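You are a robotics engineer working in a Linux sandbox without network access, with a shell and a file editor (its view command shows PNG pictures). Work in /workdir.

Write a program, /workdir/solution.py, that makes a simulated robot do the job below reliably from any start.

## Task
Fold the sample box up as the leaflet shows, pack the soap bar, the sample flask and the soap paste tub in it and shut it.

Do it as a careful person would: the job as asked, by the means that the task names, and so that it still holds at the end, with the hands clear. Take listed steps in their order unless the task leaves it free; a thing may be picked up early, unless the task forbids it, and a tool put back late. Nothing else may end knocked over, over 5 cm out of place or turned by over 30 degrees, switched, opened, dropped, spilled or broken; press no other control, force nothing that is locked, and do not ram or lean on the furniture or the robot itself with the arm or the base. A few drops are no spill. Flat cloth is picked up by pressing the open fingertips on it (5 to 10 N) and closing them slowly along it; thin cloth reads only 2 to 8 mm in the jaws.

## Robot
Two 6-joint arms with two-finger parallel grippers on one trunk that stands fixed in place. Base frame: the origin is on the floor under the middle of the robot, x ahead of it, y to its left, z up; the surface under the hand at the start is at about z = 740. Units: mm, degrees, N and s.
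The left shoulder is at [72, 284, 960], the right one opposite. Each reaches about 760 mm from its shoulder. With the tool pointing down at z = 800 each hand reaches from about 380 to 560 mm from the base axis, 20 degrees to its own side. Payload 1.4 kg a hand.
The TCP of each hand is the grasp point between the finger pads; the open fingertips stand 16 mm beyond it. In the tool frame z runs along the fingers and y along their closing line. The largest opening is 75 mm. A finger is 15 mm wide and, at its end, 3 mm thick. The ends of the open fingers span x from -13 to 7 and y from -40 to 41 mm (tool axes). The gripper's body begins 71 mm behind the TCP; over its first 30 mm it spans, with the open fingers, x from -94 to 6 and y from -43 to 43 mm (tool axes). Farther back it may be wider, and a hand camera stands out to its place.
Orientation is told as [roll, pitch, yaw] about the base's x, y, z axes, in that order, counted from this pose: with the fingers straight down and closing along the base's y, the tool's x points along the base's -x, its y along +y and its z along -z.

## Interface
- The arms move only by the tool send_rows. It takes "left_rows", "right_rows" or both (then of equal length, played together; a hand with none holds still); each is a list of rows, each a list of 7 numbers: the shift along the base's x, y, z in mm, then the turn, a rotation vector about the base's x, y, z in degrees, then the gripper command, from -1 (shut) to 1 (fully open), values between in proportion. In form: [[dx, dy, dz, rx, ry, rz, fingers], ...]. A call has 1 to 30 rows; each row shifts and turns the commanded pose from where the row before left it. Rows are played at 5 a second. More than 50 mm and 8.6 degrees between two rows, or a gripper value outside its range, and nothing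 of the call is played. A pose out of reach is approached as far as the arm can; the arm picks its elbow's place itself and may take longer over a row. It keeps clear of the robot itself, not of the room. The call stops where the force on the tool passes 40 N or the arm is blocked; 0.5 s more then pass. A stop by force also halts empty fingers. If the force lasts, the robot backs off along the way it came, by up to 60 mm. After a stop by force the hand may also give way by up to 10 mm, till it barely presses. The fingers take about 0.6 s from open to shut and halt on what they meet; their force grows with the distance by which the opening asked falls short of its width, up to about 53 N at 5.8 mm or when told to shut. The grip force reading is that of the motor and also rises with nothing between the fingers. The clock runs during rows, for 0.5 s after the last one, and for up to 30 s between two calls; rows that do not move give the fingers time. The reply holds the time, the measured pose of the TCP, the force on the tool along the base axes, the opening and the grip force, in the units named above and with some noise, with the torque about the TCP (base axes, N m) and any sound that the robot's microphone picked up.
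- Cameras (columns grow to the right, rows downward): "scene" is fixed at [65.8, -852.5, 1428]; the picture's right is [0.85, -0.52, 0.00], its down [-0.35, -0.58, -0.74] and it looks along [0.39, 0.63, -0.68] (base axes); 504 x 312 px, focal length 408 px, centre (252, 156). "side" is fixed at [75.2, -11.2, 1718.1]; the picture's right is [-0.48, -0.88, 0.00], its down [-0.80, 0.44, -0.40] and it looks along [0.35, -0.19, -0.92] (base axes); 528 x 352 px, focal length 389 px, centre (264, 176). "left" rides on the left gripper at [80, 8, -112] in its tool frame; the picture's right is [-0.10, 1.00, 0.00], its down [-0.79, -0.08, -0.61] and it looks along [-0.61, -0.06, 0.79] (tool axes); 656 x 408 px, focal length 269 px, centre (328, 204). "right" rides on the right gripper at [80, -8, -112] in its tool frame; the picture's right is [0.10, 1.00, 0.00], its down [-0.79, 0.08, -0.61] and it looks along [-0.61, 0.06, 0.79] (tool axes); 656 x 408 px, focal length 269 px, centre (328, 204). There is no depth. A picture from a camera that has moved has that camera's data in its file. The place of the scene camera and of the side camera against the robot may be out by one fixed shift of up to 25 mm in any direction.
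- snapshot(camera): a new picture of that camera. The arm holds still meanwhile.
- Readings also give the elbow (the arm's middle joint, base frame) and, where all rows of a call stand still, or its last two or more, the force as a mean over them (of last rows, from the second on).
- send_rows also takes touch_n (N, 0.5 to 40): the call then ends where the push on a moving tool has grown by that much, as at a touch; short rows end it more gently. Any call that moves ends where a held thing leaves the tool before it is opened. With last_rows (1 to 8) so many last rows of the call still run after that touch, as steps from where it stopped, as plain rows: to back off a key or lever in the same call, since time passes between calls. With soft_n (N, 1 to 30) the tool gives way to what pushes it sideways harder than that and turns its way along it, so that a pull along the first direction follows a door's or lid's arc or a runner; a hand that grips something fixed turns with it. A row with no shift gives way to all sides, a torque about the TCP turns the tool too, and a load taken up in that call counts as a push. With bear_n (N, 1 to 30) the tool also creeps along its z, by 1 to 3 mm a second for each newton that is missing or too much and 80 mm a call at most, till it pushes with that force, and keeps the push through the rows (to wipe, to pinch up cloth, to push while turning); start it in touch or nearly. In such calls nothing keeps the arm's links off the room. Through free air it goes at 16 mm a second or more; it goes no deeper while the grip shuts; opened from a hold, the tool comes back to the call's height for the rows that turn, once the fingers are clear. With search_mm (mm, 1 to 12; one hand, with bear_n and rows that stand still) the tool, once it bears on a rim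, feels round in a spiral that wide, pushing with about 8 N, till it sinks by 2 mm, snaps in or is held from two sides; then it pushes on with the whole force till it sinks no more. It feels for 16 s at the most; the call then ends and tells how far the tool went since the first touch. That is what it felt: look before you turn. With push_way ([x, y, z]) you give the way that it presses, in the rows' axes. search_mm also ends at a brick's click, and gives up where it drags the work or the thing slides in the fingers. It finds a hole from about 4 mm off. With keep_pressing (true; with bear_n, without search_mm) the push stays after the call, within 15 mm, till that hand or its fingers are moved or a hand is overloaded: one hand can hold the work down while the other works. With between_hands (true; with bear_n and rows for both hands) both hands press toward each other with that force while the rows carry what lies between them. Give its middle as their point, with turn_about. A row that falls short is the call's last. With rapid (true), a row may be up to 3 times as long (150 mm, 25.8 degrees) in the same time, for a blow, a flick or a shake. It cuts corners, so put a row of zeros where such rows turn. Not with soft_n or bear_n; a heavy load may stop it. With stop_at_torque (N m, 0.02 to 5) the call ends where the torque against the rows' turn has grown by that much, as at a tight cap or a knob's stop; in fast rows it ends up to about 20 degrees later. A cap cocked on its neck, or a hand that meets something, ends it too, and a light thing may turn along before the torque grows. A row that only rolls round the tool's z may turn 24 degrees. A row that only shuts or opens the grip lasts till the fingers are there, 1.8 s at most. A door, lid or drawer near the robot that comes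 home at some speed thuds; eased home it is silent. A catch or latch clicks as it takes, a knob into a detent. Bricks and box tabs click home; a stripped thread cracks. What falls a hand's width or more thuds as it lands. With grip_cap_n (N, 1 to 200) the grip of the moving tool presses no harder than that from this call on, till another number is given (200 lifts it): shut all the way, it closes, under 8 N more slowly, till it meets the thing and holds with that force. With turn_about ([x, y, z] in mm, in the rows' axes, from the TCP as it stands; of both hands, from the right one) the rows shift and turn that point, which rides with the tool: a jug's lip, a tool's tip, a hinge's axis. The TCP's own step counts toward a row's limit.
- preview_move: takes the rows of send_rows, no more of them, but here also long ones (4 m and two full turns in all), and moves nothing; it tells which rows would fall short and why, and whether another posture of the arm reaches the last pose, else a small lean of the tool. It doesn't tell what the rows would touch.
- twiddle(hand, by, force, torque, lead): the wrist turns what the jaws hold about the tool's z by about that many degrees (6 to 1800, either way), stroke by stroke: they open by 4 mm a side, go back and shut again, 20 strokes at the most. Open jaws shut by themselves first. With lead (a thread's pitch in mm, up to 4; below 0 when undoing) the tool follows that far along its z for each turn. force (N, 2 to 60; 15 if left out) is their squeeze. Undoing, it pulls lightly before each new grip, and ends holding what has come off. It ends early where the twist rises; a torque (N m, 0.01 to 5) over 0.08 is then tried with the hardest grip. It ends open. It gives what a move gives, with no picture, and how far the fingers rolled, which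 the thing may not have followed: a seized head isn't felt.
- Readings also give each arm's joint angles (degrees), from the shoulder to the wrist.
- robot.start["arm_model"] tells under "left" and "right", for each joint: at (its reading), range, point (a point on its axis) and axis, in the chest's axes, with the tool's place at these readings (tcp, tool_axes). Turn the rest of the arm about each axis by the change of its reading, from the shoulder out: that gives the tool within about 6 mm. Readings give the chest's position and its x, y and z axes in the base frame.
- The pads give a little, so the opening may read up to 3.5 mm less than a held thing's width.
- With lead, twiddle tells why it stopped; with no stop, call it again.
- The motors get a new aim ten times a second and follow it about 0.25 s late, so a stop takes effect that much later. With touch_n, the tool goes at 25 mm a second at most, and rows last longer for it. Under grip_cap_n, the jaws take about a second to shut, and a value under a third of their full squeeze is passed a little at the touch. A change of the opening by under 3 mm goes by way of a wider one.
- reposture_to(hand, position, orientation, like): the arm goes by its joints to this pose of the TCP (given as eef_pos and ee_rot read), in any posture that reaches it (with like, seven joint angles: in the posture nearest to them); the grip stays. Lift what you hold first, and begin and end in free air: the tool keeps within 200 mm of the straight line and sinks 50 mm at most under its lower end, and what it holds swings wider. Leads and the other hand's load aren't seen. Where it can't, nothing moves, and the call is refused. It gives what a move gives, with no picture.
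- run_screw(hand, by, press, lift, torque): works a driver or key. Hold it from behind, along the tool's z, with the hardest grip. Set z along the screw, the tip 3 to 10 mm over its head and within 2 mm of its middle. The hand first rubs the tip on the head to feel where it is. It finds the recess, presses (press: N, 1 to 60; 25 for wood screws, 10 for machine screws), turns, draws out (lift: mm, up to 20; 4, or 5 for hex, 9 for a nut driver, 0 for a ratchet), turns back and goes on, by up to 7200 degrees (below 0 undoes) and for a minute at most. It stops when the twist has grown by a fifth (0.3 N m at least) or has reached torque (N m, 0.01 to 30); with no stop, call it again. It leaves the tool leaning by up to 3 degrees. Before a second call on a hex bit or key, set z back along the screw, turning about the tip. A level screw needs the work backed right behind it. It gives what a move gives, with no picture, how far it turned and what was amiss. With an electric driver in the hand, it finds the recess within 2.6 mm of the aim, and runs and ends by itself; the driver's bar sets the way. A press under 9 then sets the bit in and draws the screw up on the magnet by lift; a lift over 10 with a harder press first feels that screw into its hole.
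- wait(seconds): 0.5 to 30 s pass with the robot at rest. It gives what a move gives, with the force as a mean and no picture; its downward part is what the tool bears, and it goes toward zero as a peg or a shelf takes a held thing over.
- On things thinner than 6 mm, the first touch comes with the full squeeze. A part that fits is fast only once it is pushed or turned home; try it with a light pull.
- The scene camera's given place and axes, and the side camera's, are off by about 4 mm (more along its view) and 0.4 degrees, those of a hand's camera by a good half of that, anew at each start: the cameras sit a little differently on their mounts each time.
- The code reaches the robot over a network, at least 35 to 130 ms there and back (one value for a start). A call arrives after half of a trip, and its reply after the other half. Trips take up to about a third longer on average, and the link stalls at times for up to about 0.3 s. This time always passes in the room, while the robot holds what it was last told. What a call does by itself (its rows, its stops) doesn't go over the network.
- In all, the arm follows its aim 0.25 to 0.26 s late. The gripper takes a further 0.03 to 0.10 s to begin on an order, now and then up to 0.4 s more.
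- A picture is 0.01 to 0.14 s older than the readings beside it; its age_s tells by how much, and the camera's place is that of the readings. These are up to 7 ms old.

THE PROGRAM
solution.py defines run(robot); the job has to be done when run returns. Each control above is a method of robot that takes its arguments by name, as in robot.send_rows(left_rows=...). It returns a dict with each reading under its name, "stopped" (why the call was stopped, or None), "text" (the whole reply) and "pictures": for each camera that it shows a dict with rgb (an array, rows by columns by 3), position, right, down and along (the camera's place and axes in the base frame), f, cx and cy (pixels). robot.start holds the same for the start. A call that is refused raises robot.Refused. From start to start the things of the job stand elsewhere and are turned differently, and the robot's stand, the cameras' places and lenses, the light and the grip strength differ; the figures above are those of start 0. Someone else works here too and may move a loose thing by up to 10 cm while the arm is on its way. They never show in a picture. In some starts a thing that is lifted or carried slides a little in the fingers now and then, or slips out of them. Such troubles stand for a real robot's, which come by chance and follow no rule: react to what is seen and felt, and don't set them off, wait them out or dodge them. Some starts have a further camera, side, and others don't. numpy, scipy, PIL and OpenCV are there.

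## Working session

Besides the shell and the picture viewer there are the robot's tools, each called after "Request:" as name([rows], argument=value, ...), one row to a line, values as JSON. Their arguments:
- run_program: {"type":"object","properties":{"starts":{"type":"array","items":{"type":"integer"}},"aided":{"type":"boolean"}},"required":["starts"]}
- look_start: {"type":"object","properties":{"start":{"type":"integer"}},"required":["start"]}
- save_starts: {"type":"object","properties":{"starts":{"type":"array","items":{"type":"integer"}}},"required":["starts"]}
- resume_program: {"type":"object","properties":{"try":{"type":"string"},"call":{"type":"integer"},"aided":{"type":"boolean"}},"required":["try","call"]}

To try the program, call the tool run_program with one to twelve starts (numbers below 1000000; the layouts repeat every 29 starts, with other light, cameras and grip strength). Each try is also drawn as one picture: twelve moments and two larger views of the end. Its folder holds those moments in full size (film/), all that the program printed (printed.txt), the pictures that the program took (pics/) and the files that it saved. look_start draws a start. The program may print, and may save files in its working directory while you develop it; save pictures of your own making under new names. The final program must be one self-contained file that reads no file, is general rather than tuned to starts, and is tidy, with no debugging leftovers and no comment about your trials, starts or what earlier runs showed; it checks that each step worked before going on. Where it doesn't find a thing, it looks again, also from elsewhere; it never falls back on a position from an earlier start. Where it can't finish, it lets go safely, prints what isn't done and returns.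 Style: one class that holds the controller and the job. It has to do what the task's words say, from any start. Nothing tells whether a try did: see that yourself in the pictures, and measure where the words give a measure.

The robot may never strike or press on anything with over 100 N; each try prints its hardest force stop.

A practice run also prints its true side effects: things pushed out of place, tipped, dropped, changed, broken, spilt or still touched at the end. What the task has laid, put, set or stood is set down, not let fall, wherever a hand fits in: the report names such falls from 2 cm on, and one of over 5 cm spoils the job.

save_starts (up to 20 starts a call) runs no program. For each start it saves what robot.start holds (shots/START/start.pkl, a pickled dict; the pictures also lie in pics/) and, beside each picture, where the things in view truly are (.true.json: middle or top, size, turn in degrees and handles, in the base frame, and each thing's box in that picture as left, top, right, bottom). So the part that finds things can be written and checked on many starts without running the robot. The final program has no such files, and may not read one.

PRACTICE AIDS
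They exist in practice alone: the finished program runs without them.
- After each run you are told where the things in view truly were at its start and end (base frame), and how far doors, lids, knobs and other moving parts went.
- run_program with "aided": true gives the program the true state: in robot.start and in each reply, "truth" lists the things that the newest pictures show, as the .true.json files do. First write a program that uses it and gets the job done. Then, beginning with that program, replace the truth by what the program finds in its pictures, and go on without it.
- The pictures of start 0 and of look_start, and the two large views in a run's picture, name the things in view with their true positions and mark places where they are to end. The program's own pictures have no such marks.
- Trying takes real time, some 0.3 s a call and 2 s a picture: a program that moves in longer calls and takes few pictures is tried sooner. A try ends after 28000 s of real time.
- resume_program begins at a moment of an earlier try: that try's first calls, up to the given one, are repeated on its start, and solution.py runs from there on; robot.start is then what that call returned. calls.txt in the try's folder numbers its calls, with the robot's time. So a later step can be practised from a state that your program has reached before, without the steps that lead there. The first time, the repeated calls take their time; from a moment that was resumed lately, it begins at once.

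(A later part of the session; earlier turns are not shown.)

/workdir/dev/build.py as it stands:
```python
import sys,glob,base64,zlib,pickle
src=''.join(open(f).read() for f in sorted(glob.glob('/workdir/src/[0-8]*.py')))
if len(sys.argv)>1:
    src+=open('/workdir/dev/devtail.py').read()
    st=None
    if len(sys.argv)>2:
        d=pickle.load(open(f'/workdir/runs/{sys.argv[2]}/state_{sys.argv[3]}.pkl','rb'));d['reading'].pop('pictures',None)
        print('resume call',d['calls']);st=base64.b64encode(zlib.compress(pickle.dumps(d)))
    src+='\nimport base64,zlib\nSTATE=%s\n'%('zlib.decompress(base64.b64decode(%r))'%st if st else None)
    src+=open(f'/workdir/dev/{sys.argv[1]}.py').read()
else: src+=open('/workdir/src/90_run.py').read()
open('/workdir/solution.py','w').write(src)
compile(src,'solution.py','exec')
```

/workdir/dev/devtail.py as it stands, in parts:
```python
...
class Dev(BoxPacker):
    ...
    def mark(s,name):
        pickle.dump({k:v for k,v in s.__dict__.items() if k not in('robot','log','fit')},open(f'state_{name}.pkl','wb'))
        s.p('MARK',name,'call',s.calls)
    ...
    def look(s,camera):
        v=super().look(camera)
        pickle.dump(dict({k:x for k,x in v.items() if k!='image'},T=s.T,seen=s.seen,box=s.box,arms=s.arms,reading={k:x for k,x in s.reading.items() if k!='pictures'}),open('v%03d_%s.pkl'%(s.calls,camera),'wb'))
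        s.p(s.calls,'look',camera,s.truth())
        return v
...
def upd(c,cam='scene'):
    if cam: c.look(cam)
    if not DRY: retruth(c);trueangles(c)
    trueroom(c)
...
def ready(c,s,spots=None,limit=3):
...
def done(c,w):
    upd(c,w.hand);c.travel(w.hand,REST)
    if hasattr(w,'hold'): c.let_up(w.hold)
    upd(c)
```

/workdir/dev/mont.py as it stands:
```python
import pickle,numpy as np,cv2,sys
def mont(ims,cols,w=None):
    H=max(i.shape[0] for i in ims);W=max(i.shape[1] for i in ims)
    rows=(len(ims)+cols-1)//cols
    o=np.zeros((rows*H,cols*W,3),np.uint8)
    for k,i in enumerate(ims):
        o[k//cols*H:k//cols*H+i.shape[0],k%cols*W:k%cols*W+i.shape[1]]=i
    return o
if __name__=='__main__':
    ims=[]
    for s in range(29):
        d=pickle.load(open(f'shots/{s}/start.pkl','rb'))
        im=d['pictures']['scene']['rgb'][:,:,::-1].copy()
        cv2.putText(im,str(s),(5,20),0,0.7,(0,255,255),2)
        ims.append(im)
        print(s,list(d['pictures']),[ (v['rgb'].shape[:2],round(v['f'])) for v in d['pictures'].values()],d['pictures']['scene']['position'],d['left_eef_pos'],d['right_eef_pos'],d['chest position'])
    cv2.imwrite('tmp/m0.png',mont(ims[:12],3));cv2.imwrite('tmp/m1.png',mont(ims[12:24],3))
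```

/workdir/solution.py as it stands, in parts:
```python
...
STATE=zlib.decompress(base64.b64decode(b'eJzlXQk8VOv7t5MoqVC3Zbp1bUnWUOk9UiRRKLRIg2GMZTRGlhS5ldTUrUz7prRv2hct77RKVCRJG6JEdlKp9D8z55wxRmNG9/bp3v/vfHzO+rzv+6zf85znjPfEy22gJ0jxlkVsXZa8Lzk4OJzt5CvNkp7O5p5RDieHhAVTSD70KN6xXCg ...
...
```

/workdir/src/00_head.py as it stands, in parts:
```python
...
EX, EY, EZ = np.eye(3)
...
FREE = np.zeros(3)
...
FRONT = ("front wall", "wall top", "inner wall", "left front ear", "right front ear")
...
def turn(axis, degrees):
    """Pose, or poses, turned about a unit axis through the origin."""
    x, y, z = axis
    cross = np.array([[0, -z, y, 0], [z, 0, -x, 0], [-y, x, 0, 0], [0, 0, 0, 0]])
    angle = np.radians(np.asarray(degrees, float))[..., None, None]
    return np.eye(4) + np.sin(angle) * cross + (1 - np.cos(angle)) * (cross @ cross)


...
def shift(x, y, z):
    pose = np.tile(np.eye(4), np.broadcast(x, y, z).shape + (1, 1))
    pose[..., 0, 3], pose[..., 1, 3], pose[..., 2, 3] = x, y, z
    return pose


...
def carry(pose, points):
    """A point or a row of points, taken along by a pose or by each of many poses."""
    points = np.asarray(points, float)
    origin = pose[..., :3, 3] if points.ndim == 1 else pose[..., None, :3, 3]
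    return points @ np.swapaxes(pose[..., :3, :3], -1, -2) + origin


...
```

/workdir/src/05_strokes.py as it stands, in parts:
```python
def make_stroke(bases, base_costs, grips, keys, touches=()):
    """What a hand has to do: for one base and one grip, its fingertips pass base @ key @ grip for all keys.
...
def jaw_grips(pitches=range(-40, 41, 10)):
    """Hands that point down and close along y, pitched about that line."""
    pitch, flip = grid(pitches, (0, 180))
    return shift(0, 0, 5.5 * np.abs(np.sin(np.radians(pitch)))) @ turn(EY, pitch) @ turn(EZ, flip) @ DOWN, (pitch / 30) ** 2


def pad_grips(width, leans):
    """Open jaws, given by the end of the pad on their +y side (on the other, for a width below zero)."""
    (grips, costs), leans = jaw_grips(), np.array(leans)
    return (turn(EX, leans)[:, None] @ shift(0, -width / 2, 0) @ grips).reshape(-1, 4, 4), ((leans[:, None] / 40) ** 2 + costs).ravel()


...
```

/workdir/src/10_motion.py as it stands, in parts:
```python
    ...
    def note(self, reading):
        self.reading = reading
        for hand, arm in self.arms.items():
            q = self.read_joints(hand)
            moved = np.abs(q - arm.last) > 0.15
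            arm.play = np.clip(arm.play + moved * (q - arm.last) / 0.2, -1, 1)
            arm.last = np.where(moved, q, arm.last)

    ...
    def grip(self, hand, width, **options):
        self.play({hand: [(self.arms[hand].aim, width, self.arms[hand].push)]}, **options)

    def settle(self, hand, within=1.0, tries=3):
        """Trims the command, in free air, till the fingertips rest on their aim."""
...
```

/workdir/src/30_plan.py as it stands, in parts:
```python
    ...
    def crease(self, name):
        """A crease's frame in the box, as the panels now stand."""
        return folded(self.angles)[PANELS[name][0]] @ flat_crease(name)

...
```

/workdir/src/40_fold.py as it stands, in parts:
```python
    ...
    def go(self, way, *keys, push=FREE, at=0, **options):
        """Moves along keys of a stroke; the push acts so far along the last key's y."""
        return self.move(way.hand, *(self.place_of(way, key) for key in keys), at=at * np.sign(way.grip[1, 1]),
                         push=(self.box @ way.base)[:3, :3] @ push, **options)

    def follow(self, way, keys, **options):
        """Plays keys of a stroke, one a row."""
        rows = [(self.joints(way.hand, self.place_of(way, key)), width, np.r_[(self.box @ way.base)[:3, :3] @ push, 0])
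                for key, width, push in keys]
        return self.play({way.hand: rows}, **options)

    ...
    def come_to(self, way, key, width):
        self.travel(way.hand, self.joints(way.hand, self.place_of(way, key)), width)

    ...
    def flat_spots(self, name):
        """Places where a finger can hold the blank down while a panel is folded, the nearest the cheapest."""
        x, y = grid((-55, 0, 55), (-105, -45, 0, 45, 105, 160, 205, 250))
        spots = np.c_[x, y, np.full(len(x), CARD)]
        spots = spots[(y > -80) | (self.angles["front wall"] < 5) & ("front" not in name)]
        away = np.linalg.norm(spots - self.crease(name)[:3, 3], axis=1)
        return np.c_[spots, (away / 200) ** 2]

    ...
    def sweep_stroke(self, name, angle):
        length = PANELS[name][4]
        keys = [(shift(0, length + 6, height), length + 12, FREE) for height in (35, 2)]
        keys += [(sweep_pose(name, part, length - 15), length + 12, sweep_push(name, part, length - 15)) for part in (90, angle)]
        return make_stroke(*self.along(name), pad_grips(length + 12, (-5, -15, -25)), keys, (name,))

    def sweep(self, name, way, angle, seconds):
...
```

Request:
resume_program(try="042_start18", call=355, aided=true)

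```text
start 18: the program ran to its end; ended at 772 s after 26 calls; force stops 0; side effects: none; picture: runs/043_start18/film.png
truly, at the start (base frame, mm): sample box middle [424.0, 93.0, 741.0], turned 34.0 degrees; soap bar middle [553.0, -139.0, 751.0], turned -49.0 degrees; sample box inside top [423.0, 94.0, 743.0], turned 34.0 degrees; sample flask middle [683.0, -185.0, 750.0], turned 19.0 degrees; soap paste tub middle [652.0, -53.0, 750.0], turned 60.0 degrees; sample box left back ear middle [269.0, 117.0, 741.0], turned to 0.0 degrees (shut 90.0, open 0.0); sample box back wall middle [365.0, 181.0, 741.0], turned to -0.0 degrees (shut 90.0, open 0.0); sample box left side middle [328.0, 29.0, 741.0], turned to 0.0 degrees (shut 90.0, open 0.0); sample box left lid wing middle [220.0, 209.0, 741.0], turned to 0.0 degrees (shut 90.0, open 0.0); sample box left front ear middle [388.0, -61.0, 741.0], turned to -0.0 degrees (shut 90.0, open 0.0); sample box lid middle [309.0, 265.0, 741.0], turned to 0.0 degrees (shut 90.0, open 0.0); sample box front wall middle [483.0, 5.0, 741.0], turned to -0.0 degrees (shut 90.0, open 0.0); sample box right back ear middle [462.0, 245.0, 741.0], turned to 0.0 degrees (shut 90.0, open 0.0); sample box right side middle [521.0, 157.0, 741.0], turned to 0.0 degrees (shut 90.0, open 0.0); sample box wall top middle [499.0, -19.0, 741.0], turned to -0.0 degrees (shut 90.0, open 0.0); sample box right lid wing middle [396.0, 327.0, 741.0], turned to 0.0 degrees (shut 90.0, open 0.0)
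truly, at the end (base frame, mm): sample box middle [384.0, 123.0, 741.0], turned 33.0 degrees; soap bar middle [553.0, -139.0, 751.0], turned -49.0 degrees; sample box inside top [383.0, 125.0, 743.0], turned 33.0 degrees; sample flask middle [683.0, -185.0, 750.0], turned 19.0 degrees; soap paste tub middle [652.0, -53.0, 750.0], turned 60.0 degrees; sample box left back ear middle [277.0, 158.0, 771.0], turned to 71.4 degrees (shut 90.0, open 0.0); sample box right back ear middle [398.0, 236.0, 772.0], turned to 70.9 degrees (shut 90.0, open 0.0); sample box back wall middle [327.0, 213.0, 742.0], turned to 0.2 degrees (shut 90.0, open 0.0); sample box lid middle [272.0, 298.0, 742.0], turned to -0.2 degrees (shut 90.0, open 0.0); sample box left lid wing middle [182.0, 244.0, 742.0], turned to 0.4 degrees (shut 90.0, open 0.0); sample box right lid wing middle [360.0, 358.0, 742.0], turned to 0.3 degrees (shut 90.0, open 0.0); sample box left side middle [302.0, 71.0, 766.0], turned to 77.0 degrees (shut 90.0, open 0.0); sample box right side middle [466.0, 176.0, 765.0], turned to 75.9 degrees (shut 90.0, open 0.0); sample box lid flap middle [220.0, 379.0, 742.0], turned to 0.0 degrees (shut 90.0, open 0.0); box folding leaflet middle [586.0, 323.0, 873.0], turned -46.0 degrees; sample box left front ear middle [372.0, 12.0, 772.0], turned to 71.2 degrees (shut 90.0, open 0.0)
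truly, parts that move: sample box left back ear turns from 90 (shut) to 0 (open) degrees: 0 at the start, 0 to 71.6 on the way, 71.4 at the end; sample box back wall turns from 90 (shut) to 0 (open) degrees: -0 at the start, -0.5 to 0.8 on the way, 0.2 at the end; sample box left side turns from 90 (shut) to 0 (open) degrees: 0 at the start, 0 to 78.3 on the way, 77 at the end; sample box left lid wing turns from 90 (shut) to 0 (open) degrees: 0 at the start, 0 to 0.4 on the way, 0.4 at the end; sample box left front ear turns from 90 (shut) to 0 (open) degrees: -0 at the start, -0 to 71.4 on the way, 71.2 at the end; sample box lid turns from 90 (shut) to 0 (open) degrees: 0 at the start, -0.2 to 0.1 on the way, -0.2 at the end; sample box front wall turns from 90 (shut) to 0 (open) degrees: -0 at the start, -1.2 to 35.3 on the way, 13.5 at the end; sample box right back ear turns from 90 (shut) to 0 (open) degrees: 0 at the start, 0 to 71 on the way, 70.9 at the end
```

```bash
cd /workdir && dev/k
```

```text
364 736.6 R aim[0 -152 15] e[0.8 4.8 0.7] F[8 -4 -2] w57.5 g1 iw=20
365 738.1 R aim[0 -146 26] e[-5.4 16.4 -1.9] F[7 -3 -2] w57.4 g1 fw=7 iw=29 wt=5
366 739.5 R aim[0 -137 35] e[-7.2 18.3 -3.6] F[6 -4 -3] w57.6 g2 fw=11 iw=34 wt=8
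367 740.9 R aim[0 -126 42] e[-6.8 11.2 -4.3] F[6 -5 -2] w57.6 g2 fw=14 iw=36 wt=9
368 742.3 R aim[0 -113 45] e[-6.1 2.6 -5.1] F[6 -6 -1] w57.7 g2 fw=17
369 743.7 R aim[0 -104 45] e[-5.1 5.6 -6.9] F[8 -7 -1] w57.7 g2 fw=30 iw=26 wt=6
370 745.1 R aim[0 -96 42] e[-5.4 3.9 -7.5] F[7 -6 0] w57.7 g2 fw=35 iw=22 wt=4
372 747.9 R aim[0 -83 31] e[-10.6 -3.4 -16.6] F[-4 -4 6] w57.3 g0 fw=31 iw=26 wt=5
374 761.2 R aim[0 -120 44] e[-5.9 -0.4 -10.1] F[-5 0 0] w57.3 g0 fw=22 iw=23 wt=3
375 762.4 R aim[0 -120 80] e[-0.6 -1.9 -5.6] F[0 1 -3] w57.6 g1 fw=31 iw=26 wt=4
377 766.1 R aim[-285 -263 314] e[-0.3 0.6 2.8] F[2 1 3] w57.5 g0 fw=14
MARK hooked call 381
```

```bash
cd /workdir && dev/k lifted 042_start18 | cut -c1-170; cat dev/f6.py; cat dev/l; cat dev/v.py dev/z.py
```

```text
=to 6 [-290. -35. 0.]
359 731.1 R aim[-86 -99 32] e[-0.5 -2.8 -1.9] F[5 1 -2] w2.4 g29 Ls=78 box(407 89 742 y43 t0)
360 732.1 R aim[-86 -99 32] e[-0.3 -1.5 -0.7] F[5 0 -2] w2.4 g29 Ls=77 box(405 91 742 y45 t0)
=moved [1.4 -3.3 0. 0. 0. 0.2]
368 745.5 L aim[55 0 3] e[-2.6 2. 0.3] F[2 0 7] w0.1 g38 box(405 91 741 y45 t0)
369 747.1 L aim[55 0 3] e[-2.6 3. -3.7] F[2 1 22] w0.1 g38
373 756.4 R aim[0 -145 29] e[1.8 1.3 1.6] F[5 -7 0] w58.5 g2 fw=2 iw=28 wt=4
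374 758.4 R aim[0 -130 55] e[1.4 5.8 2.3] F[6 -5 -2] w58.5 g1 fw=12 iw=41 wt=11
375 760.4 R aim[0 -104 79] e[1.1 3.1 0.1] F[6 -6 0] w58.5 g2 fw=30 iw=44 wt=12
376 762.3 R aim[0 -79 90] e[0.8 3.7 1.2] F[6 -5 2] w58.4 g1 Lfe=75 Ls=74 Rfe=74 Rs=73 fw=50
377 764.2 R aim[0 -53 94] e[-4.5 4.5 -6.2] F[6 -4 1] w58.4 g0 Lfe=86 Ls=72 Rfe=86 Rs=72 fw=80 iw=34 wt=8
378 766.0 R aim[0 -28 90] e[-4.8 -11.3 -6.9] F[4 -5 2] w58.4 g1 Lfe=91 Rfe=91 fw=89 iw=32 wt=7
380 774.7 R aim[0 -113 78] e[-2.1 -2.8 3.5] F[-5 2 0] w58.2 g0 Lfe=73 Rfe=73 box(404 91 741 y45 t0) fw=50 iw=22
MARK raised call 387
392 796.2 L aim[0 45 3] e[-4. 7.6 -5.6] F[-2 2 22] w0.1 g38
394 803.1 R aim[0 -98 90] e[3.2 7.4 -0.9] F[8 -2 0] w44.9 g0 Lfe=91 Ls=71 Rfe=91 fw=89 iw=28 wt=4
395 804.7 R aim[0 -82 85] e[1.5 11.7 -1.1] F[4 -2 2] w45.2 g0 Lfe=103 Rfe=103 fw=94 iw=38 wt=10
396 806.5 R aim[0 -74 76] e[1.1 11.2 -2.] F[-2 -2 6] w45.2 g0 Lfe=109 Ls=72 Rfe=109 fw=96 iw=49 wt=13
397 808.1 R aim[0 -69 66] e[1.1 6.3 5.] F[-1 -2 10] w45.2 g0 Lfe=111 Rfe=110 Rs=73 iw=54
398 809.7 R aim[0 -68 60] e[1. 3.1 8.2] F[-1 -1 11] w45.3 g0 Ls=73 Rfe=111 iw=58
399 811.1 R aim[0 -70 59] e[0.6 3.9 8.1] F[-1 3 10] w45.5 g1 Rs=74 fw=95 iw=60
400 813.3 R aim[0 -68 29] e[0.3 2.9 32.2] F[-1 1 22] w45.2 g0 Lfe=113 Ls=75 Rfe=113 Rs=75 box(406 91 741 y44 t0) fw=96 iw=65 wt=12
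401 814.5 R aim[0 -68 17] e[0.6 6.1 42.] F[-5 -1 24] w45.1 g0 Lfe=114 Ls=76 Rfe=114 Rs=76 iw=68
403 815.9 R aim[0 -65 17] e[0.9 4.1 40.9] F[-4 2 19] w34.8 g0 Ls=77 Rs=77 fw=95 iw=70
404 817.1 R aim[0 -70 17] e[1.8 13. 40.2] F[-8 1 19] w25.5 g0 Lfe=115 box(406 91 741 y45 t0) iw=73
405 818.3 R aim[0 -75 17] e[2.6 19.4 39.3] F[-7 4 18] w15.4 g3 Lfe=114 Ls=78 Rs=78 fw=94 iw=75
406 819.5 R aim[0 -78 17] e[3.3 21.2 38.9] F[-8 5 18] w8.0 g2 Ls=79 Rfe=113 Rs=79 iw=77
407 821.5 R aim[0 -78 17] e[4.6 21. 38.8] F[-8 3 18] w8.8 g0 Lfe=113 Rfe=112 fw=93 iw=79
408 look right Lfe=112
409 823.0 R aim[0 -78 17] e[5.3 19.5 39.2] F[-7 4 14] w29.7 g0 Lfe=96 Ls=80 Rfe=88 Rs=80 fw=82 iw=89
411 824.9 R aim[0 -78 80] e[1.1 -4. -4.6] F[0 0 -3] w30.1 g0 Lfe=81 Ls=78 Rfe=82 Rs=79 fw=61 iw=50 wt=2
413 828.9 R aim[-327 -160 314] e[-1.8 -0.4 3.3] F[1 0 3] w30.1 g0 Lfe=79 Ls=77 Rfe=80 fw=54 iw=48
414 830.5 L aim[-1 46 3] e[-0.1 -1.7 0.4] F[-1 3 5] w0.1 g38 Lfe=78 box(408 89 742 y45 t0) fw=53
MARK front call 417
def run(robot):
    c=Dev(robot,STATE)
    n='inner wall'
    spots=[s for s in c.flat_spots('front wall') if s[1]<80]
    if c.angles['front wall']<10:
      mv(c,c.table@shift(-290,0,0)@turn(EZ,-12))
      for i in range(3):
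        s=c.lift_stroke(n,45);s.bases,s.base_costs=s.bases[2:3],s.base_costs[2:3]
        w=ready(c,s);ok=c.lift(n,w,45);done(c,w)
        if ok: break
      c.mark('lifted')
      w=ready(c,c.raise_stroke(),spots);c.raise_front(w);done(c,w)
      c.mark('raised')
    w=ready(c,c.roll_stroke(),spots);c.roll_front(w);done(c,w)
    c.mark('front')
#!/bin/bash
d=$(ls -dt /workdir/runs/* | head -1); [ -n "$2" ] && d=$(ls -d /workdir/runs/$2*); echo $d; awk -v m="$1" 'm==""||f{print} $0~"MARK "m" "{f=1}' $d/log.txt | sed "s/  */ /g;s/\[ /[/g;s/ \]/]/g" | cut -c1-170
import sys,glob,pickle,cv2,os;sys.path.insert(0,'/workdir/dev')
from mont import mont
a=sys.argv[1:]
d=sorted(glob.glob('/workdir/runs/*'),key=os.path.getmtime)[-1] if not a or a[0]=='-' else glob.glob('/workdir/runs/'+a[0]+'*')[0]
fs=sorted(glob.glob(d+'/v*.pkl'))
if len(a)>1: fs=[f for f in fs if any((k in os.path.basename(f)) if not '-' in k else int(k.split('-')[0])<=int(os.path.basename(f)[1:].split('_')[0])<=int(k.split('-')[1]) for k in a[1:])]
ims=[];import numpy;cv2.imwrite('/workdir/tmp/m.png',numpy.zeros((8,8),"uint8"))
for f in fs:
    im=pickle.load(open(f,'rb'))['rgb'][:,:,::-1].copy()
    if 'left' in f[-12:] or 'right' in f[-12:]: im=cv2.resize(im[::-1,::-1],(528,328),interpolation=cv2.INTER_AREA)
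    cv2.putText(im,os.path.basename(f)[1:-4],(4,16),0,.55,(0,255,255),1);ims.append(im)
cv2.imwrite('/workdir/tmp/m.png',mont(ims,3 if len(ims)!=4 and len(ims)>2 else 2))
# zoomed crops: z.py run x0 y0 x1 y1 scale ids...   (coords in 180deg-rotated full-size picture)
import sys,glob,pickle,cv2,os;sys.path.insert(0,'/workdir/dev')
from mont import mont
a=sys.argv[1:]
d=sorted(glob.glob('/workdir/runs/*'),key=os.path.getmtime)[-1] if a[0]=='-' else glob.glob('/workdir/runs/'+a[0]+'*')[0]
x0,y0,x1,y1=map(int,a[1:5]);s=float(a[5]);ims=[]
for k in a[6:]:
  for f in glob.glob(d+'/v%03d_*.pkl'%int(k)):
    im=pickle.load(open(f,'rb'))['rgb'][:,:,::-1]
    if 'left' in f[-12:] or 'right' in f[-12:]: im=im[::-1,::-1]
    im=cv2.resize(im[y0:y1,x0:x1],None,fx=s,fy=s,interpolation=cv2.INTER_CUBIC)
    cv2.putText(im,os.path.basename(f)[1:-4],(4,16),0,.55,(0,255,255),1);ims.append(im)
cv2.imwrite('/workdir/tmp/m.png',mont(ims,min(len(ims),max(1,1500//ims[0].shape[1]))))
```

```bash
cd /workdir && cat dev/e10.py; dev/l "" 023 | cut -c1-130 | head -50; dev/l | grep way
```

```text
def run(robot):
    c=Dev(robot,STATE)
    h='left'
    def waits(*ts):
        for i in ts: c.note(c.robot.wait(seconds=i));c.p('  wait',i,c.truth())
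    def Q(u,z,tilt,w=0,f=0,V=0):
        R=turn(EY,-m*tilt)@ori(lean(-90,15),azv(90));s=np.sign(R[0,1])*m
        return c.box@frame(R,(m*u,V,z))@shift(0,-f*s*w/2,0)
    def arc(a,r=30): return Q(-91.5-r*np.cos(np.radians(a)),1+r*np.sin(np.radians(a)),90-a)
    for m,hold in ((-1,0),(1,12)):
        retruth(c);c.p('---',m)
        w=30
        c.swing({h:Q(-150,50,40,w,-1)},w)
        c.move(h,Q(-146,5,40,w,-1),speed=40);c.settle(h,2.5)
        c.move(h,Q(-128,4,40,w,-1),speed=30)
        c.look(h)
        c.move(h,arc(50),width=0,speed=20)
        c.grip(h,0)
        c.look(h)
        for a in (70,90,120,140,150): c.move(h,*[arc(b) for b in (a-10,a)],push=(0,0,-4))
        c.look(h)
        if hold: waits(hold)
        c.move(h,*[arc(b) for b in (140,120,100,85)],push=(0,0,-1))
        c.move(h,width=20)
        c.move(h,arc(88,90))
    c.look('scene')
    c.mark('b')
/workdir/runs/023_start7
--- -1
49 93.4 L aim[139 0 60] e[-2. 4.5 -5.3] F[-2 3 1] w30 Ls=19.2 Rs=19.3 box(359 30 742 y54 t0)
50 95.2 L aim[135 0 15] e[1.8 -13.4 17.] F[-1 2 5] w30 the left forearm leant on something, up to 12 N Ls=19.2 Rs=19.3 box(359 30 
51 96.2 L aim[135 0 15] e[2.4 -12.6 14.6] F[-3 1 6] w30 the left forearm leant on something, up to 14 N Ls=19.2 Rs=19.3 box(359 30
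52 97.2 L aim[135 0 15] e[1.2 -12.6 13.6] F[-5 3 7] w30 the left forearm leant on something, up to 17 N Ls=19.2 Rs=19.3 box(359 30
53 98.2 L aim[135 0 15] e[2. -12.2 13.5] F[-6 2 6] w30 the left forearm leant on something, up to 17 N Ls=19.2 Rs=19.3 box(359 30 
54 99.6 L aim[117 0 14] e[4.3 2. 1.3] F[1 -1 1] w30 the left forearm leant on something, up to 17 N Ls=19.2 Rs=18.4 box(355 28 741
55 look left Ls=19.2 Rs=18.4 box(355 28 741 y54 t0)
56 100.9 L aim[111 0 24] e[-5.4 4.5 -0.8] F[4 -5 2] w2 Ls=19.2 Rs=38.9 box(343 16 741 y54 t0)
57 101.7 L aim[111 0 24] e[-6. 4.8 -0.5] F[4 -4 3] w2 Ls=19.2 Rs=39.3 box(343 16 741 y54 t0)
58 look left Ls=19.2 Rs=39.3 box(343 16 741 y54 t0)
59 103.2 L aim[102 0 29] e[-6.4 5.6 2.3] F[4 -2 10] w3 Ls=19.2 Rs=55.6 box(343 17 741 y55 t0)
60 104.6 L aim[92 0 31] e[-8.5 5.7 6.8] F[1 -1 17] w3 Ls=19.2 Rs=73.2 box(343 17 741 y55 t0)
61 106.2 L aim[77 0 27] e[-2.9 -0.6 7.9] F[-5 2 18] w2 Ls=19.2 Rs=118.8 box(359 35 741 y52 t0)
62 107.5 L aim[69 0 20] e[7.8 -2.2 4.9] F[-3 0 14] w2 Ls=19.1 Rbe=-3.9 Rfe=-3.9 Rs=139.7 box(370 48 741 y52 t0)
63 108.5 L aim[66 0 16] e[9.2 -2.6 6.8] F[-1 0 14] w3 Ls=19.1 Rbe=-11.1 Rfe=-11 Rs=143 box(370 48 741 y52 t0)
64 look left Ls=19.1 Rbe=-11.8 Rfe=-11.7 Rs=143.2 box(370 48 741 y52 t0)
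65 111.4 L aim[94 0 31] e[28.6 9.5 7.6] F[1 7 19] w2 Ls=19.1 Rbe=-2.6 Rfe=-2.5 Rs=91 box(373 66 741 y55 t0)
66 112.7 L aim[94 0 31] e[11.1 24.6 -22.8] F[1 0 0] w20 Ls=19.1 Rbe=-2.6 Rfe=-2.5 Rs=80.5 box(363 56 741 y54 t0)
67 114.5 L aim[95 0 91] e[8.6 20.5 -24.9] F[0 0 -2] w20 Ls=19.1 Rbe=-2.6 Rfe=-2.5 Rs=76.9 box(356 44 742 y52 t0)
--- 1
68 116.7 L aim[-100 11 40] e[0. 0. 0.] F[5 5 0] w30 left hand out of reach, approached as far as the arm can: row 8 (row 8: the ar
69 117.5 L aim[-99 11 41] e[0. 0. 0.] F[4 5 1] w30 left hand out of reach, approached as far as the arm can: row 1 (row 1: the arm
70 118.3 L aim[-99 10 41] e[0. 0. 0.] F[4 4 1] w30 left hand out of reach, approached as far as the arm can: row 1 (row 1: the arm
71 look left Ls=19.1 Rbe=-2.6 Rs=76.9 box(356 44 742 y52 t0)
72 119.7 L aim[-99 10 41] e[0. 0. 0.] F[3 4 1] w0 left hand out of reach, approached as far as the arm can: row 1 (row 1: the arm 
73 120.5 L aim[-99 10 41] e[0. 0. 0.] F[3 5 1] w0 left hand out of reach, approached as far as the arm can: row 1 (row 1: the arm 
74 look left Ls=19.1 Rbe=-2.6 Rs=76.9 box(356 44 742 y52 t0)
75 121.4 L aim[-99 10 41] e[0. 0. 0.] F[4 5 1] w0 left hand out of reach, approached as far as the arm can: row 1 (row 1: the arm 
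76 122.2 L aim[-99 10 41] e[0. 0. 0.] F[4 4 0] w0 left hand out of reach, approached as far as the arm can: row 1 (row 1: the arm 
77 123.0 L aim[-99 10 41] e[0. 0. 0.] F[3 4 1] w0 left hand out of reach, approached as far as the arm can: row 1 (row 1: the arm 
78 123.8 L aim[-99 10 41] e[0. 0. 0.] F[4 5 1] w0 left hand out of reach, approached as far as the arm can: row 1 (row 1: the arm 
79 124.6 L aim[-99 10 41] e[0. 0. 0.] F[3 4 2] w0 left hand out of reach, approached as far as the arm can: row 1 (row 1: the arm 
80 look left Ls=19.1 Rbe=-2.6 Rs=76.9 box(356 44 742 y52 t0)
 wait 12 Ls=19.1 Rbe=-2.6 Rs=76.9 box(356 44 742 y52 t0)
82 138.0 L aim[-99 9 41] e[0. 0. 0.] F[3 4 1] w0 left hand out of reach, approached as far as the arm can: row 1 (row 1: the arm w
83 139.3 L aim[-99 9 41] e[0. 0. 0.] F[3 4 1] w20 left hand out of reach, approached as far as the arm can: row 1 (row 1: the arm 
84 141.3 L aim[-95 0 91] e[21.8 21.7 -27.6] F[-2 -4 0] w20 Ls=19.1 Rbe=-2.6 Rs=76.9 box(356 44 742 y52 t0)
85 look scene Ls=19.1 Rbe=-2.6 Rs=76.9 box(356 44 742 y52 t0)
MARK b call 85
 way right cost 2.21 base [-0. -134.4 0.3] z [0.2 0.5 -0.9] x [-1. 0.1 -0.2]
 way left cost 0.65 base [0. 45. 2.8] z [-0. -0.3 -0.9] x [-0.5 0.8 -0.3]
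```

```bash
cd /workdir && cat > dev/f7.py <<'E'
def run(robot):
    c=Dev(robot,STATE)
    n='inner wall'
    spots=[s for s in c.flat_spots('front wall') if s[1]<80]
    s=c.sweep_stroke(n,170);s.bases,s.base_costs=shift(0,3,0)@s.bases[2:3],s.base_costs[2:3];s.touches=FRONT
    s.grips,s.grip_costs=pad_grips(57.8,(-5,0))
    w=ready(c,s,spots);c.sweep(n,w,165,10);done(c,w)
    c.mark('hooked')
E
python3 dev/build.py f7 042_start18 lifted; python3 dev/dry.py 18; grep -E "way|=to" tmp/dry/log.txt; cat dev/dry.py
```

```text
resume call 355
dry ok 2s
=to 4 [-290.   35.  -12.]
  way right cost 2.57 base [  -0.  -134.4    0.3] z [ 0.2  0.1 -1. ] x [-1.   0.  -0.2]
  way left cost 2.40 base [ 0.  45.   2.8] z [-0.  -0.3 -0.9] x [-1.  0.  0.]
# kinematic stub: python3 dev/dry.py [start]  (runs solution.py in tmp/dry)
import sys,os,pickle,copy,numpy as np,time,traceback
from scipy.spatial.transform import Rotation as Ro
k=int(sys.argv[1]) if len(sys.argv)>1 else 4
os.makedirs('/workdir/tmp/dry',exist_ok=True);os.chdir('/workdir/tmp/dry')
G={'DRY':True};exec(compile(open('/workdir/solution.py').read(),'/workdir/solution.py','exec'),G)
class R:
    Refused=RuntimeError
    def __init__(s):
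        s.start=pickle.load(open(f'/workdir/shots/{k}/start.pkl','rb'));s.start['truth']=list(pickle.load(open('/workdir/dev/true.pkl','rb'))[k][3].values())
        s.r=dict(s.start,stopped=None,text='')
        if G.get('STATE'):
            st=pickle.loads(G['STATE']);s.r.update(st['reading']);s.r['truth']=list(st['T'].values())
            for h,a in st['arms'].items(): s.r[h+'_eef_pos']=a.sent[:3,3];s.r[h+'_ee_rot']=Ro.from_matrix((a.sent@G['DOWN'])[:3,:3]).as_euler('xyz',degrees=True)
    def send_rows(s,**o):
        for h in('left','right'):
            for r in o.get(h+'_rows',[]):
                s.r[h+'_eef_pos']=np.add(s.r[h+'_eef_pos'],r[:3]);s.r[h+'_width']=(r[6]+1)*37.5
                s.r[h+'_ee_rot']=(Ro.from_rotvec(r[3:6],degrees=True)*Ro.from_euler('xyz',s.r[h+'_ee_rot'],degrees=True)).as_euler('xyz',degrees=True)
        return dict(s.r)
    def snapshot(s,**o): return dict(s.r)
    wait=snapshot
t=time.time()
try: G['run'](R());print('dry ok %.0fs'%(time.time()-t))
except Exception: print(''.join(traceback.format_exc().splitlines(True)[-9:]));open('/workdir/solution.py','w').write('syntax error')
```

Request:
resume_program(try="042_start18", call=355, aided=true)

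```text
start 18: the program ran to its end; ended at 791 s after 37 calls; force stops 0; side effects: none; picture: runs/044_start18/film.png
truly, at the start (base frame, mm): sample box middle [424.0, 93.0, 741.0], turned 34.0 degrees; soap bar middle [553.0, -139.0, 751.0], turned -49.0 degrees; sample box inside top [423.0, 94.0, 743.0], turned 34.0 degrees; sample flask middle [683.0, -185.0, 750.0], turned 19.0 degrees; soap paste tub middle [652.0, -53.0, 750.0], turned 60.0 degrees; sample box left back ear middle [269.0, 117.0, 741.0], turned to 0.0 degrees (shut 90.0, open 0.0); sample box back wall middle [365.0, 181.0, 741.0], turned to -0.0 degrees (shut 90.0, open 0.0); sample box left side middle [328.0, 29.0, 741.0], turned to 0.0 degrees (shut 90.0, open 0.0); sample box left lid wing middle [220.0, 209.0, 741.0], turned to 0.0 degrees (shut 90.0, open 0.0); sample box left front ear middle [388.0, -61.0, 741.0], turned to -0.0 degrees (shut 90.0, open 0.0); sample box lid middle [309.0, 265.0, 741.0], turned to 0.0 degrees (shut 90.0, open 0.0); sample box front wall middle [483.0, 5.0, 741.0], turned to -0.0 degrees (shut 90.0, open 0.0); sample box right back ear middle [462.0, 245.0, 741.0], turned to 0.0 degrees (shut 90.0, open 0.0); sample box right side middle [521.0, 157.0, 741.0], turned to 0.0 degrees (shut 90.0, open 0.0); sample box wall top middle [499.0, -19.0, 741.0], turned to -0.0 degrees (shut 90.0, open 0.0); sample box right lid wing middle [396.0, 327.0, 741.0], turned to 0.0 degrees (shut 90.0, open 0.0)
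truly, at the end (base frame, mm): sample box middle [355.0, 142.0, 742.0], turned 32.0 degrees; soap bar middle [553.0, -139.0, 751.0], turned -49.0 degrees; sample box inside top [354.0, 144.0, 743.0], turned 32.0 degrees; sample flask middle [683.0, -185.0, 750.0], turned 19.0 degrees; soap paste tub middle [652.0, -53.0, 750.0], turned 60.0 degrees; sample box right back ear middle [371.0, 255.0, 772.0], turned to 70.8 degrees (shut 90.0, open 0.0); sample box left back ear middle [246.0, 176.0, 773.0], turned to 71.4 degrees (shut 90.0, open 0.0); sample box back wall middle [299.0, 232.0, 742.0], turned to 0.1 degrees (shut 90.0, open 0.0); sample box lid middle [245.0, 317.0, 742.0], turned to -0.1 degrees (shut 90.0, open 0.0); sample box right side middle [439.0, 195.0, 765.0], turned to 73.1 degrees (shut 90.0, open 0.0); sample box left side middle [272.0, 89.0, 765.0], turned to 72.8 degrees (shut 90.0, open 0.0); sample box right lid wing middle [332.0, 377.0, 742.0], turned to 0.5 degrees (shut 90.0, open 0.0); sample box left lid wing middle [153.0, 264.0, 742.0], turned to 0.4 degrees (shut 90.0, open 0.0); sample box right front ear middle [463.0, 106.0, 773.0], turned to 70.4 degrees (shut 90.0, open 0.0); sample box left front ear middle [341.0, 30.0, 773.0], turned to 71.6 degrees (shut 90.0, open 0.0); sample box lid flap middle [193.0, 399.0, 741.0], turned to 0.0 degrees (shut 90.0, open 0.0)
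truly, parts that move: sample box left back ear turns from 90 (shut) to 0 (open) degrees: 0 at the start, 0 to 71.4 on the way, 71.4 at the end; sample box back wall turns from 90 (shut) to 0 (open) degrees: -0 at the start, -0 to 0.2 on the way, 0.1 at the end; sample box left side turns from 90 (shut) to 0 (open) degrees: 0 at the start, 0 to 77.1 on the way, 72.8 at the end; sample box left lid wing turns from 90 (shut) to 0 (open) degrees: 0 at the start, 0 to 0.4 on the way, 0.4 at the end; sample box left front ear turns from 90 (shut) to 0 (open) degrees: -0 at the start, -0 to 79.2 on the way, 71.6 at the end; sample box lid turns from 90 (shut) to 0 (open) degrees: 0 at the start, -0.1 to 0.1 on the way, -0.1 at the end; sample box front wall turns from 90 (shut) to 0 (open) degrees: -0 at the start, -1 to 9.1 on the way, -0 at the end; sample box right back ear turns from 90 (shut) to 0 (open) degrees: 0 at the start, 0 to 70.9 on the way, 70.8 at the end
```

```bash
cd /workdir && dev/k
```

```text
=to 4 [-290. 35. -12.]
358 728.4 R aim[-98 -45 30] e[0.6 1.6 0.2] F[0 -1 3] w2.5 g29
=moved [1.7 -1.9 0. 0. 0. -0.8]
367 742.9 L aim[55 45 3] e[-1.2 -0.3 -1.2] F[0 1 5] w0.0 g38 box(356 142 741 y32 t0)
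368 744.5 L aim[55 45 3] e[-0.9 0.4 -3.9] F[1 -1 20] w0.0 g38
376 757.0 R aim[0 -142 18] e[0.1 -3.2 -0.7] F[0 -6 -1] w58.0 g3 iw=25 wt=2
377 758.4 R aim[0 -134 27] e[0.4 0.9 3.7] F[-1 -6 1] w57.9 g2 box(355 142 741 y32 t0) iw=42 wt=10
378 759.9 R aim[0 -123 33] e[0. 3.9 5.5] F[0 -4 0] w57.8 g2 Rs=75 iw=60 wt=12
379 761.3 R aim[0 -110 36] e[-0.7 3.1 6.9] F[-5 -6 1] w57.9 g1 fw=9 iw=65
380 762.7 R aim[0 -101 36] e[-1.4 11.9 2.3] F[-5 -6 2] w57.8 g2 fw=7 iw=106 wt=13
381 764.1 R aim[0 -93 34] e[-2.8 12.5 -1.9] F[-5 -6 3] w57.8 g2 Lfe=74 Rfe=74 fw=3 iw=128 wt=11
382 765.5 R aim[0 -86 29] e[-3.3 10. -6.] F[-5 -5 4] w57.4 g1 Lfe=79 Rfe=79 iw=146 wt=10
383 766.9 R aim[0 -80 23] e[-3.8 6.8 -5.4] F[-4 -3 6] w57.5 g0 Rfe=78 iw=155 wt=11
385 780.2 R aim[0 -117 35] e[-3.6 1.9 -3.1] F[7 1 -1] w57.8 g0 Lfe=72 Ls=73 Rfe=70 Rs=73 iw=93 wt=2
MARK hooked call 392
```

```bash
cd /workdir
cat > src/45_front.py <<'E'
    @staticmethod
    def pad(y, z, width, tilt=0):
        """Jaws across a crease, given by the end of their outer pad."""
        return shift(0, y, z) @ turn(EX, tilt) @ shift(0, -width / 2, 0)

    def front_sweep(self, hinge, length, radius, angle, share=1.0):
        """A key with the outer pad pushing a panel of the front to an angle."""
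        sine, cosine = np.sin(np.radians(angle)), np.cos(np.radians(angle))
        moment = share * 230 * np.clip((angle - 12) / 40, 0, 1)
        if angle <= 90:
            return self.pad(hinge + length * cosine + 1.4, max(1.5, length * sine - length + radius), 58, -3), 58, -moment / length / max(sine, 0.34) * EY
        return (self.pad(hinge + radius * cosine + 1.4 * sine, radius * sine - 1.4 * cosine, 58, -3), 58,
                0.8 * moment / radius * turn(EX, angle)[:3, 2])

    @staticmethod
    def front_pull(wall):
        """A key with the jaws on the inner wall, pulling the front wall up to an angle."""
        return shift(*carry(turn(EX, wall), 56 * EY)) @ turn(EX, 8 + 0.4 * wall) @ shift(0, 0, 26), 0, turn(EX, wall)[:3, 2] * min(4, wall / 4)

    def front_stroke(self):
        keys = [(self.pad(108, 35, 58), 58, FREE)] + [self.front_sweep(56, 45.8, 31, angle) for angle in (12, 90, 175)]
        keys += [self.front_pull(50), self.front_sweep(0, 57, 37, 90), (self.pad(1.4, 4, 10), 10, -15 * EZ)]
        return make_stroke([self.crease("front wall")], [0], jaw_grips(range(-30, 31, 10)), keys, FRONT)

    def hook_front(self, way):
        self.come_to(way, self.pad(108, 35, 58), 58)
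        self.go(way, self.pad(108, 2, 58, -3), speed=40)
        self.settle(way.hand, 2)
        for chunk in np.array_split(np.arange(12, 181, 4), 3):
            self.follow(way, [self.front_sweep(56, 45.8, 31, angle) for angle in chunk])
        self.note(self.robot.wait(seconds=20))
        self.follow(way, [self.front_sweep(56, 45.8, 31, angle, share) for angle, share in np.linspace((180, 1), (95, 0), 10)])
        self.go(way, self.front_pull(0)[0], width=30)

    def raise_front(self, way):
        self.grip(way.hand, 0, grip_cap_n=20)
        for chunk in np.array_split(np.arange(0, 51, 2.5), 2):
            self.follow(way, [self.front_pull(wall) for wall in chunk])
        self.note(self.robot.wait(seconds=5))
        self.follow(way, [(*self.front_pull(wall)[:2], FREE) for wall in range(50, 20, -5)])
        self.grip(way.hand, 58, grip_cap_n=200)
        self.go(way, self.pad(60, 6, 58, -3), speed=30)
        for chunk in np.array_split(np.arange(15, 91, 3), 3):
            self.follow(way, [self.front_sweep(0, 57, 37, angle) for angle in chunk])
        self.look(way.hand)

    def roll_front(self, way):
        for chunk in np.array_split(np.linspace(0, 1, 24), 4):
            rows = []
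            for part in chunk:
                width = np.interp(part, (0, 0.25, 0.75, 1), (48, 42, 26, 9))
                rows.append((self.pad(1.4, np.interp(part, (0, 0.75), (37, 6)), width), width - 2, (0, -3, -6 * min(1, part * 4))))
            self.follow(way, rows, grip_cap_n=15)
        self.look(way.hand)
        self.grip(way.hand, 0, grip_cap_n=30)
        self.go(way, self.pad(1.4, 2, 9), push=-20 * EZ)
        self.grip(way.hand, 0, grip_cap_n=200)
        self.go(way, self.pad(1.4, 6, 9))
        self.grip(way.hand, 30)
        self.look(way.hand)
        self.go(way, self.pad(1.4, 80, 9))

E
cat > dev/f7.py <<'E'
def run(robot):
    c=Dev(robot,STATE)
    if not hasattr(c,'w'):
        spots=[s for s in c.flat_spots('front wall') if s[1]<80]
        c.w=ready(c,c.front_stroke(),spots,5);c.hook_front(c.w);upd(c);c.mark('hooked')
    if c.angles['front wall']<60: c.raise_front(c.w);upd(c);c.mark('raised')
    c.roll_front(c.w);done(c,c.w)
    c.mark('front')
E
python3 dev/build.py f7 042_start18 lifted; python3 dev/dry.py 18; grep -E "way|=to" tmp/dry/log.txt
```

```text
resume call 355
dry ok 3s
=to 6 [-290.  -35.    0.]
  way right cost 2.95 base [  0.  -81.5   1.4] z [ 0.3  0.  -0.9] x [-0.9  0.  -0.3]
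  way left cost 1.94 base [ 0.  45.   2.8] z [-0.3 -0.6 -0.8] x [ 0.9 -0.1 -0.3]
```

Request:
resume_program(try="042_start18", call=355, aided=true)

```text
start 18: the program crashed; ended at 738 s after 9 calls; force stops 0; side effects: none; picture: runs/045_start18/film.png
truly, at the start (base frame, mm): sample box middle [424.0, 93.0, 741.0], turned 34.0 degrees; soap bar middle [553.0, -139.0, 751.0], turned -49.0 degrees; sample box inside top [423.0, 94.0, 743.0], turned 34.0 degrees; sample flask middle [683.0, -185.0, 750.0], turned 19.0 degrees; soap paste tub middle [652.0, -53.0, 750.0], turned 60.0 degrees; sample box left back ear middle [269.0, 117.0, 741.0], turned to 0.0 degrees (shut 90.0, open 0.0); sample box back wall middle [365.0, 181.0, 741.0], turned to -0.0 degrees (shut 90.0, open 0.0); sample box left side middle [328.0, 29.0, 741.0], turned to 0.0 degrees (shut 90.0, open 0.0); sample box left lid wing middle [220.0, 209.0, 741.0], turned to 0.0 degrees (shut 90.0, open 0.0); sample box left front ear middle [388.0, -61.0, 741.0], turned to -0.0 degrees (shut 90.0, open 0.0); sample box lid middle [309.0, 265.0, 741.0], turned to 0.0 degrees (shut 90.0, open 0.0); sample box front wall middle [483.0, 5.0, 741.0], turned to -0.0 degrees (shut 90.0, open 0.0); sample box right back ear middle [462.0, 245.0, 741.0], turned to 0.0 degrees (shut 90.0, open 0.0); sample box right side middle [521.0, 157.0, 741.0], turned to 0.0 degrees (shut 90.0, open 0.0); sample box wall top middle [499.0, -19.0, 741.0], turned to -0.0 degrees (shut 90.0, open 0.0); sample box right lid wing middle [396.0, 327.0, 741.0], turned to 0.0 degrees (shut 90.0, open 0.0)
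truly, at the end (base frame, mm): sample box middle [407.0, 90.0, 742.0], turned 44.0 degrees; soap bar middle [553.0, -139.0, 751.0], turned -49.0 degrees; sample box inside top [405.0, 91.0, 743.0], turned 44.0 degrees; sample flask middle [683.0, -185.0, 750.0], turned 19.0 degrees; soap paste tub middle [652.0, -53.0, 750.0], turned 60.0 degrees; sample box right back ear middle [398.0, 203.0, 772.0], turned to 70.9 degrees (shut 90.0, open 0.0); sample box lid middle [263.0, 239.0, 741.0], turned to 0.1 degrees (shut 90.0, open 0.0); sample box left back ear middle [295.0, 103.0, 771.0], turned to 71.4 degrees (shut 90.0, open 0.0); sample box right lid wing middle [337.0, 315.0, 742.0], turned to 0.3 degrees (shut 90.0, open 0.0); sample box back wall middle [333.0, 167.0, 742.0], turned to -0.1 degrees (shut 90.0, open 0.0); sample box lid flap middle [196.0, 309.0, 742.0], turned to 0.0 degrees (shut 90.0, open 0.0); sample box left lid wing middle [184.0, 168.0, 742.0], turned to 0.4 degrees (shut 90.0, open 0.0); sample box right side middle [477.0, 158.0, 765.0], turned to 75.9 degrees (shut 90.0, open 0.0); box folding leaflet middle [586.0, 323.0, 873.0], turned -46.0 degrees; sample box left side middle [337.0, 23.0, 766.0], turned to 77.4 degrees (shut 90.0, open 0.0); sample box left front ear middle [417.0, -21.0, 771.0], turned to 71.2 degrees (shut 90.0, open 0.0)
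truly, parts that move: sample box left back ear turns from 90 (shut) to 0 (open) degrees: 0 at the start, 0 to 71.4 on the way, 71.4 at the end; sample box back wall turns from 90 (shut) to 0 (open) degrees: -0 at the start, -0.2 to 0.2 on the way, -0.1 at the end; sample box left side turns from 90 (shut) to 0 (open) degrees: 0 at the start, 0 to 77.5 on the way, 77.4 at the end; sample box left lid wing turns from 90 (shut) to 0 (open) degrees: 0 at the start, 0 to 0.4 on the way, 0.4 at the end; sample box left front ear turns from 90 (shut) to 0 (open) degrees: -0 at the start, -0 to 71.2 on the way, 71.2 at the end; sample box lid turns from 90 (shut) to 0 (open) degrees: 0 at the start, 0 to 0.1 on the way, 0.1 at the end; sample box front wall turns from 90 (shut) to 0 (open) degrees: -0 at the start, -1 to 0.2 on the way, 0.2 at the end; sample box right back ear turns from 90 (shut) to 0 (open) degrees: 0 at the start, 0 to 70.9 on the way, 70.9 at the end
Traceback (most recent call last):
  File "solution.py", line 1216, in run
    c.w=ready(c,c.front_stroke(),spots,5);c.hook_front(c.w);upd(c);c.mark('hooked')
        ~~~~~^^^^^^^^^^^^^^^^^^^^^^^^^^^^
  File "solution.py", line 1203, in ready
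    if spots is not None: c.hold_down(w.hold)
                                      ^^^^^^
AttributeError: 'NoneType' object has no attribute 'hold'
```

```bash
cd /workdir && dev/k
```

```text
=to 6 [-290. -35. 0.]
358 729.4 R aim[-98 -45 30] e[0.7 2.1 0.6] F[-1 -1 3] w2.5 g29 box(383 124 742 y33 t0)
359 731.2 R aim[-86 -99 32] e[-0.9 -2.1 -1.7] F[5 1 -2] w2.5 g29 Ls=78 box(407 89 742 y43 t0)
360 732.2 R aim[-86 -99 32] e[0. -1.1 -1.7] F[3 1 -1] w30.3 g0 Ls=77 box(407 90 742 y44 t0)
=moved [3.4 -4.3 0. 0. 0. -0.8]
```

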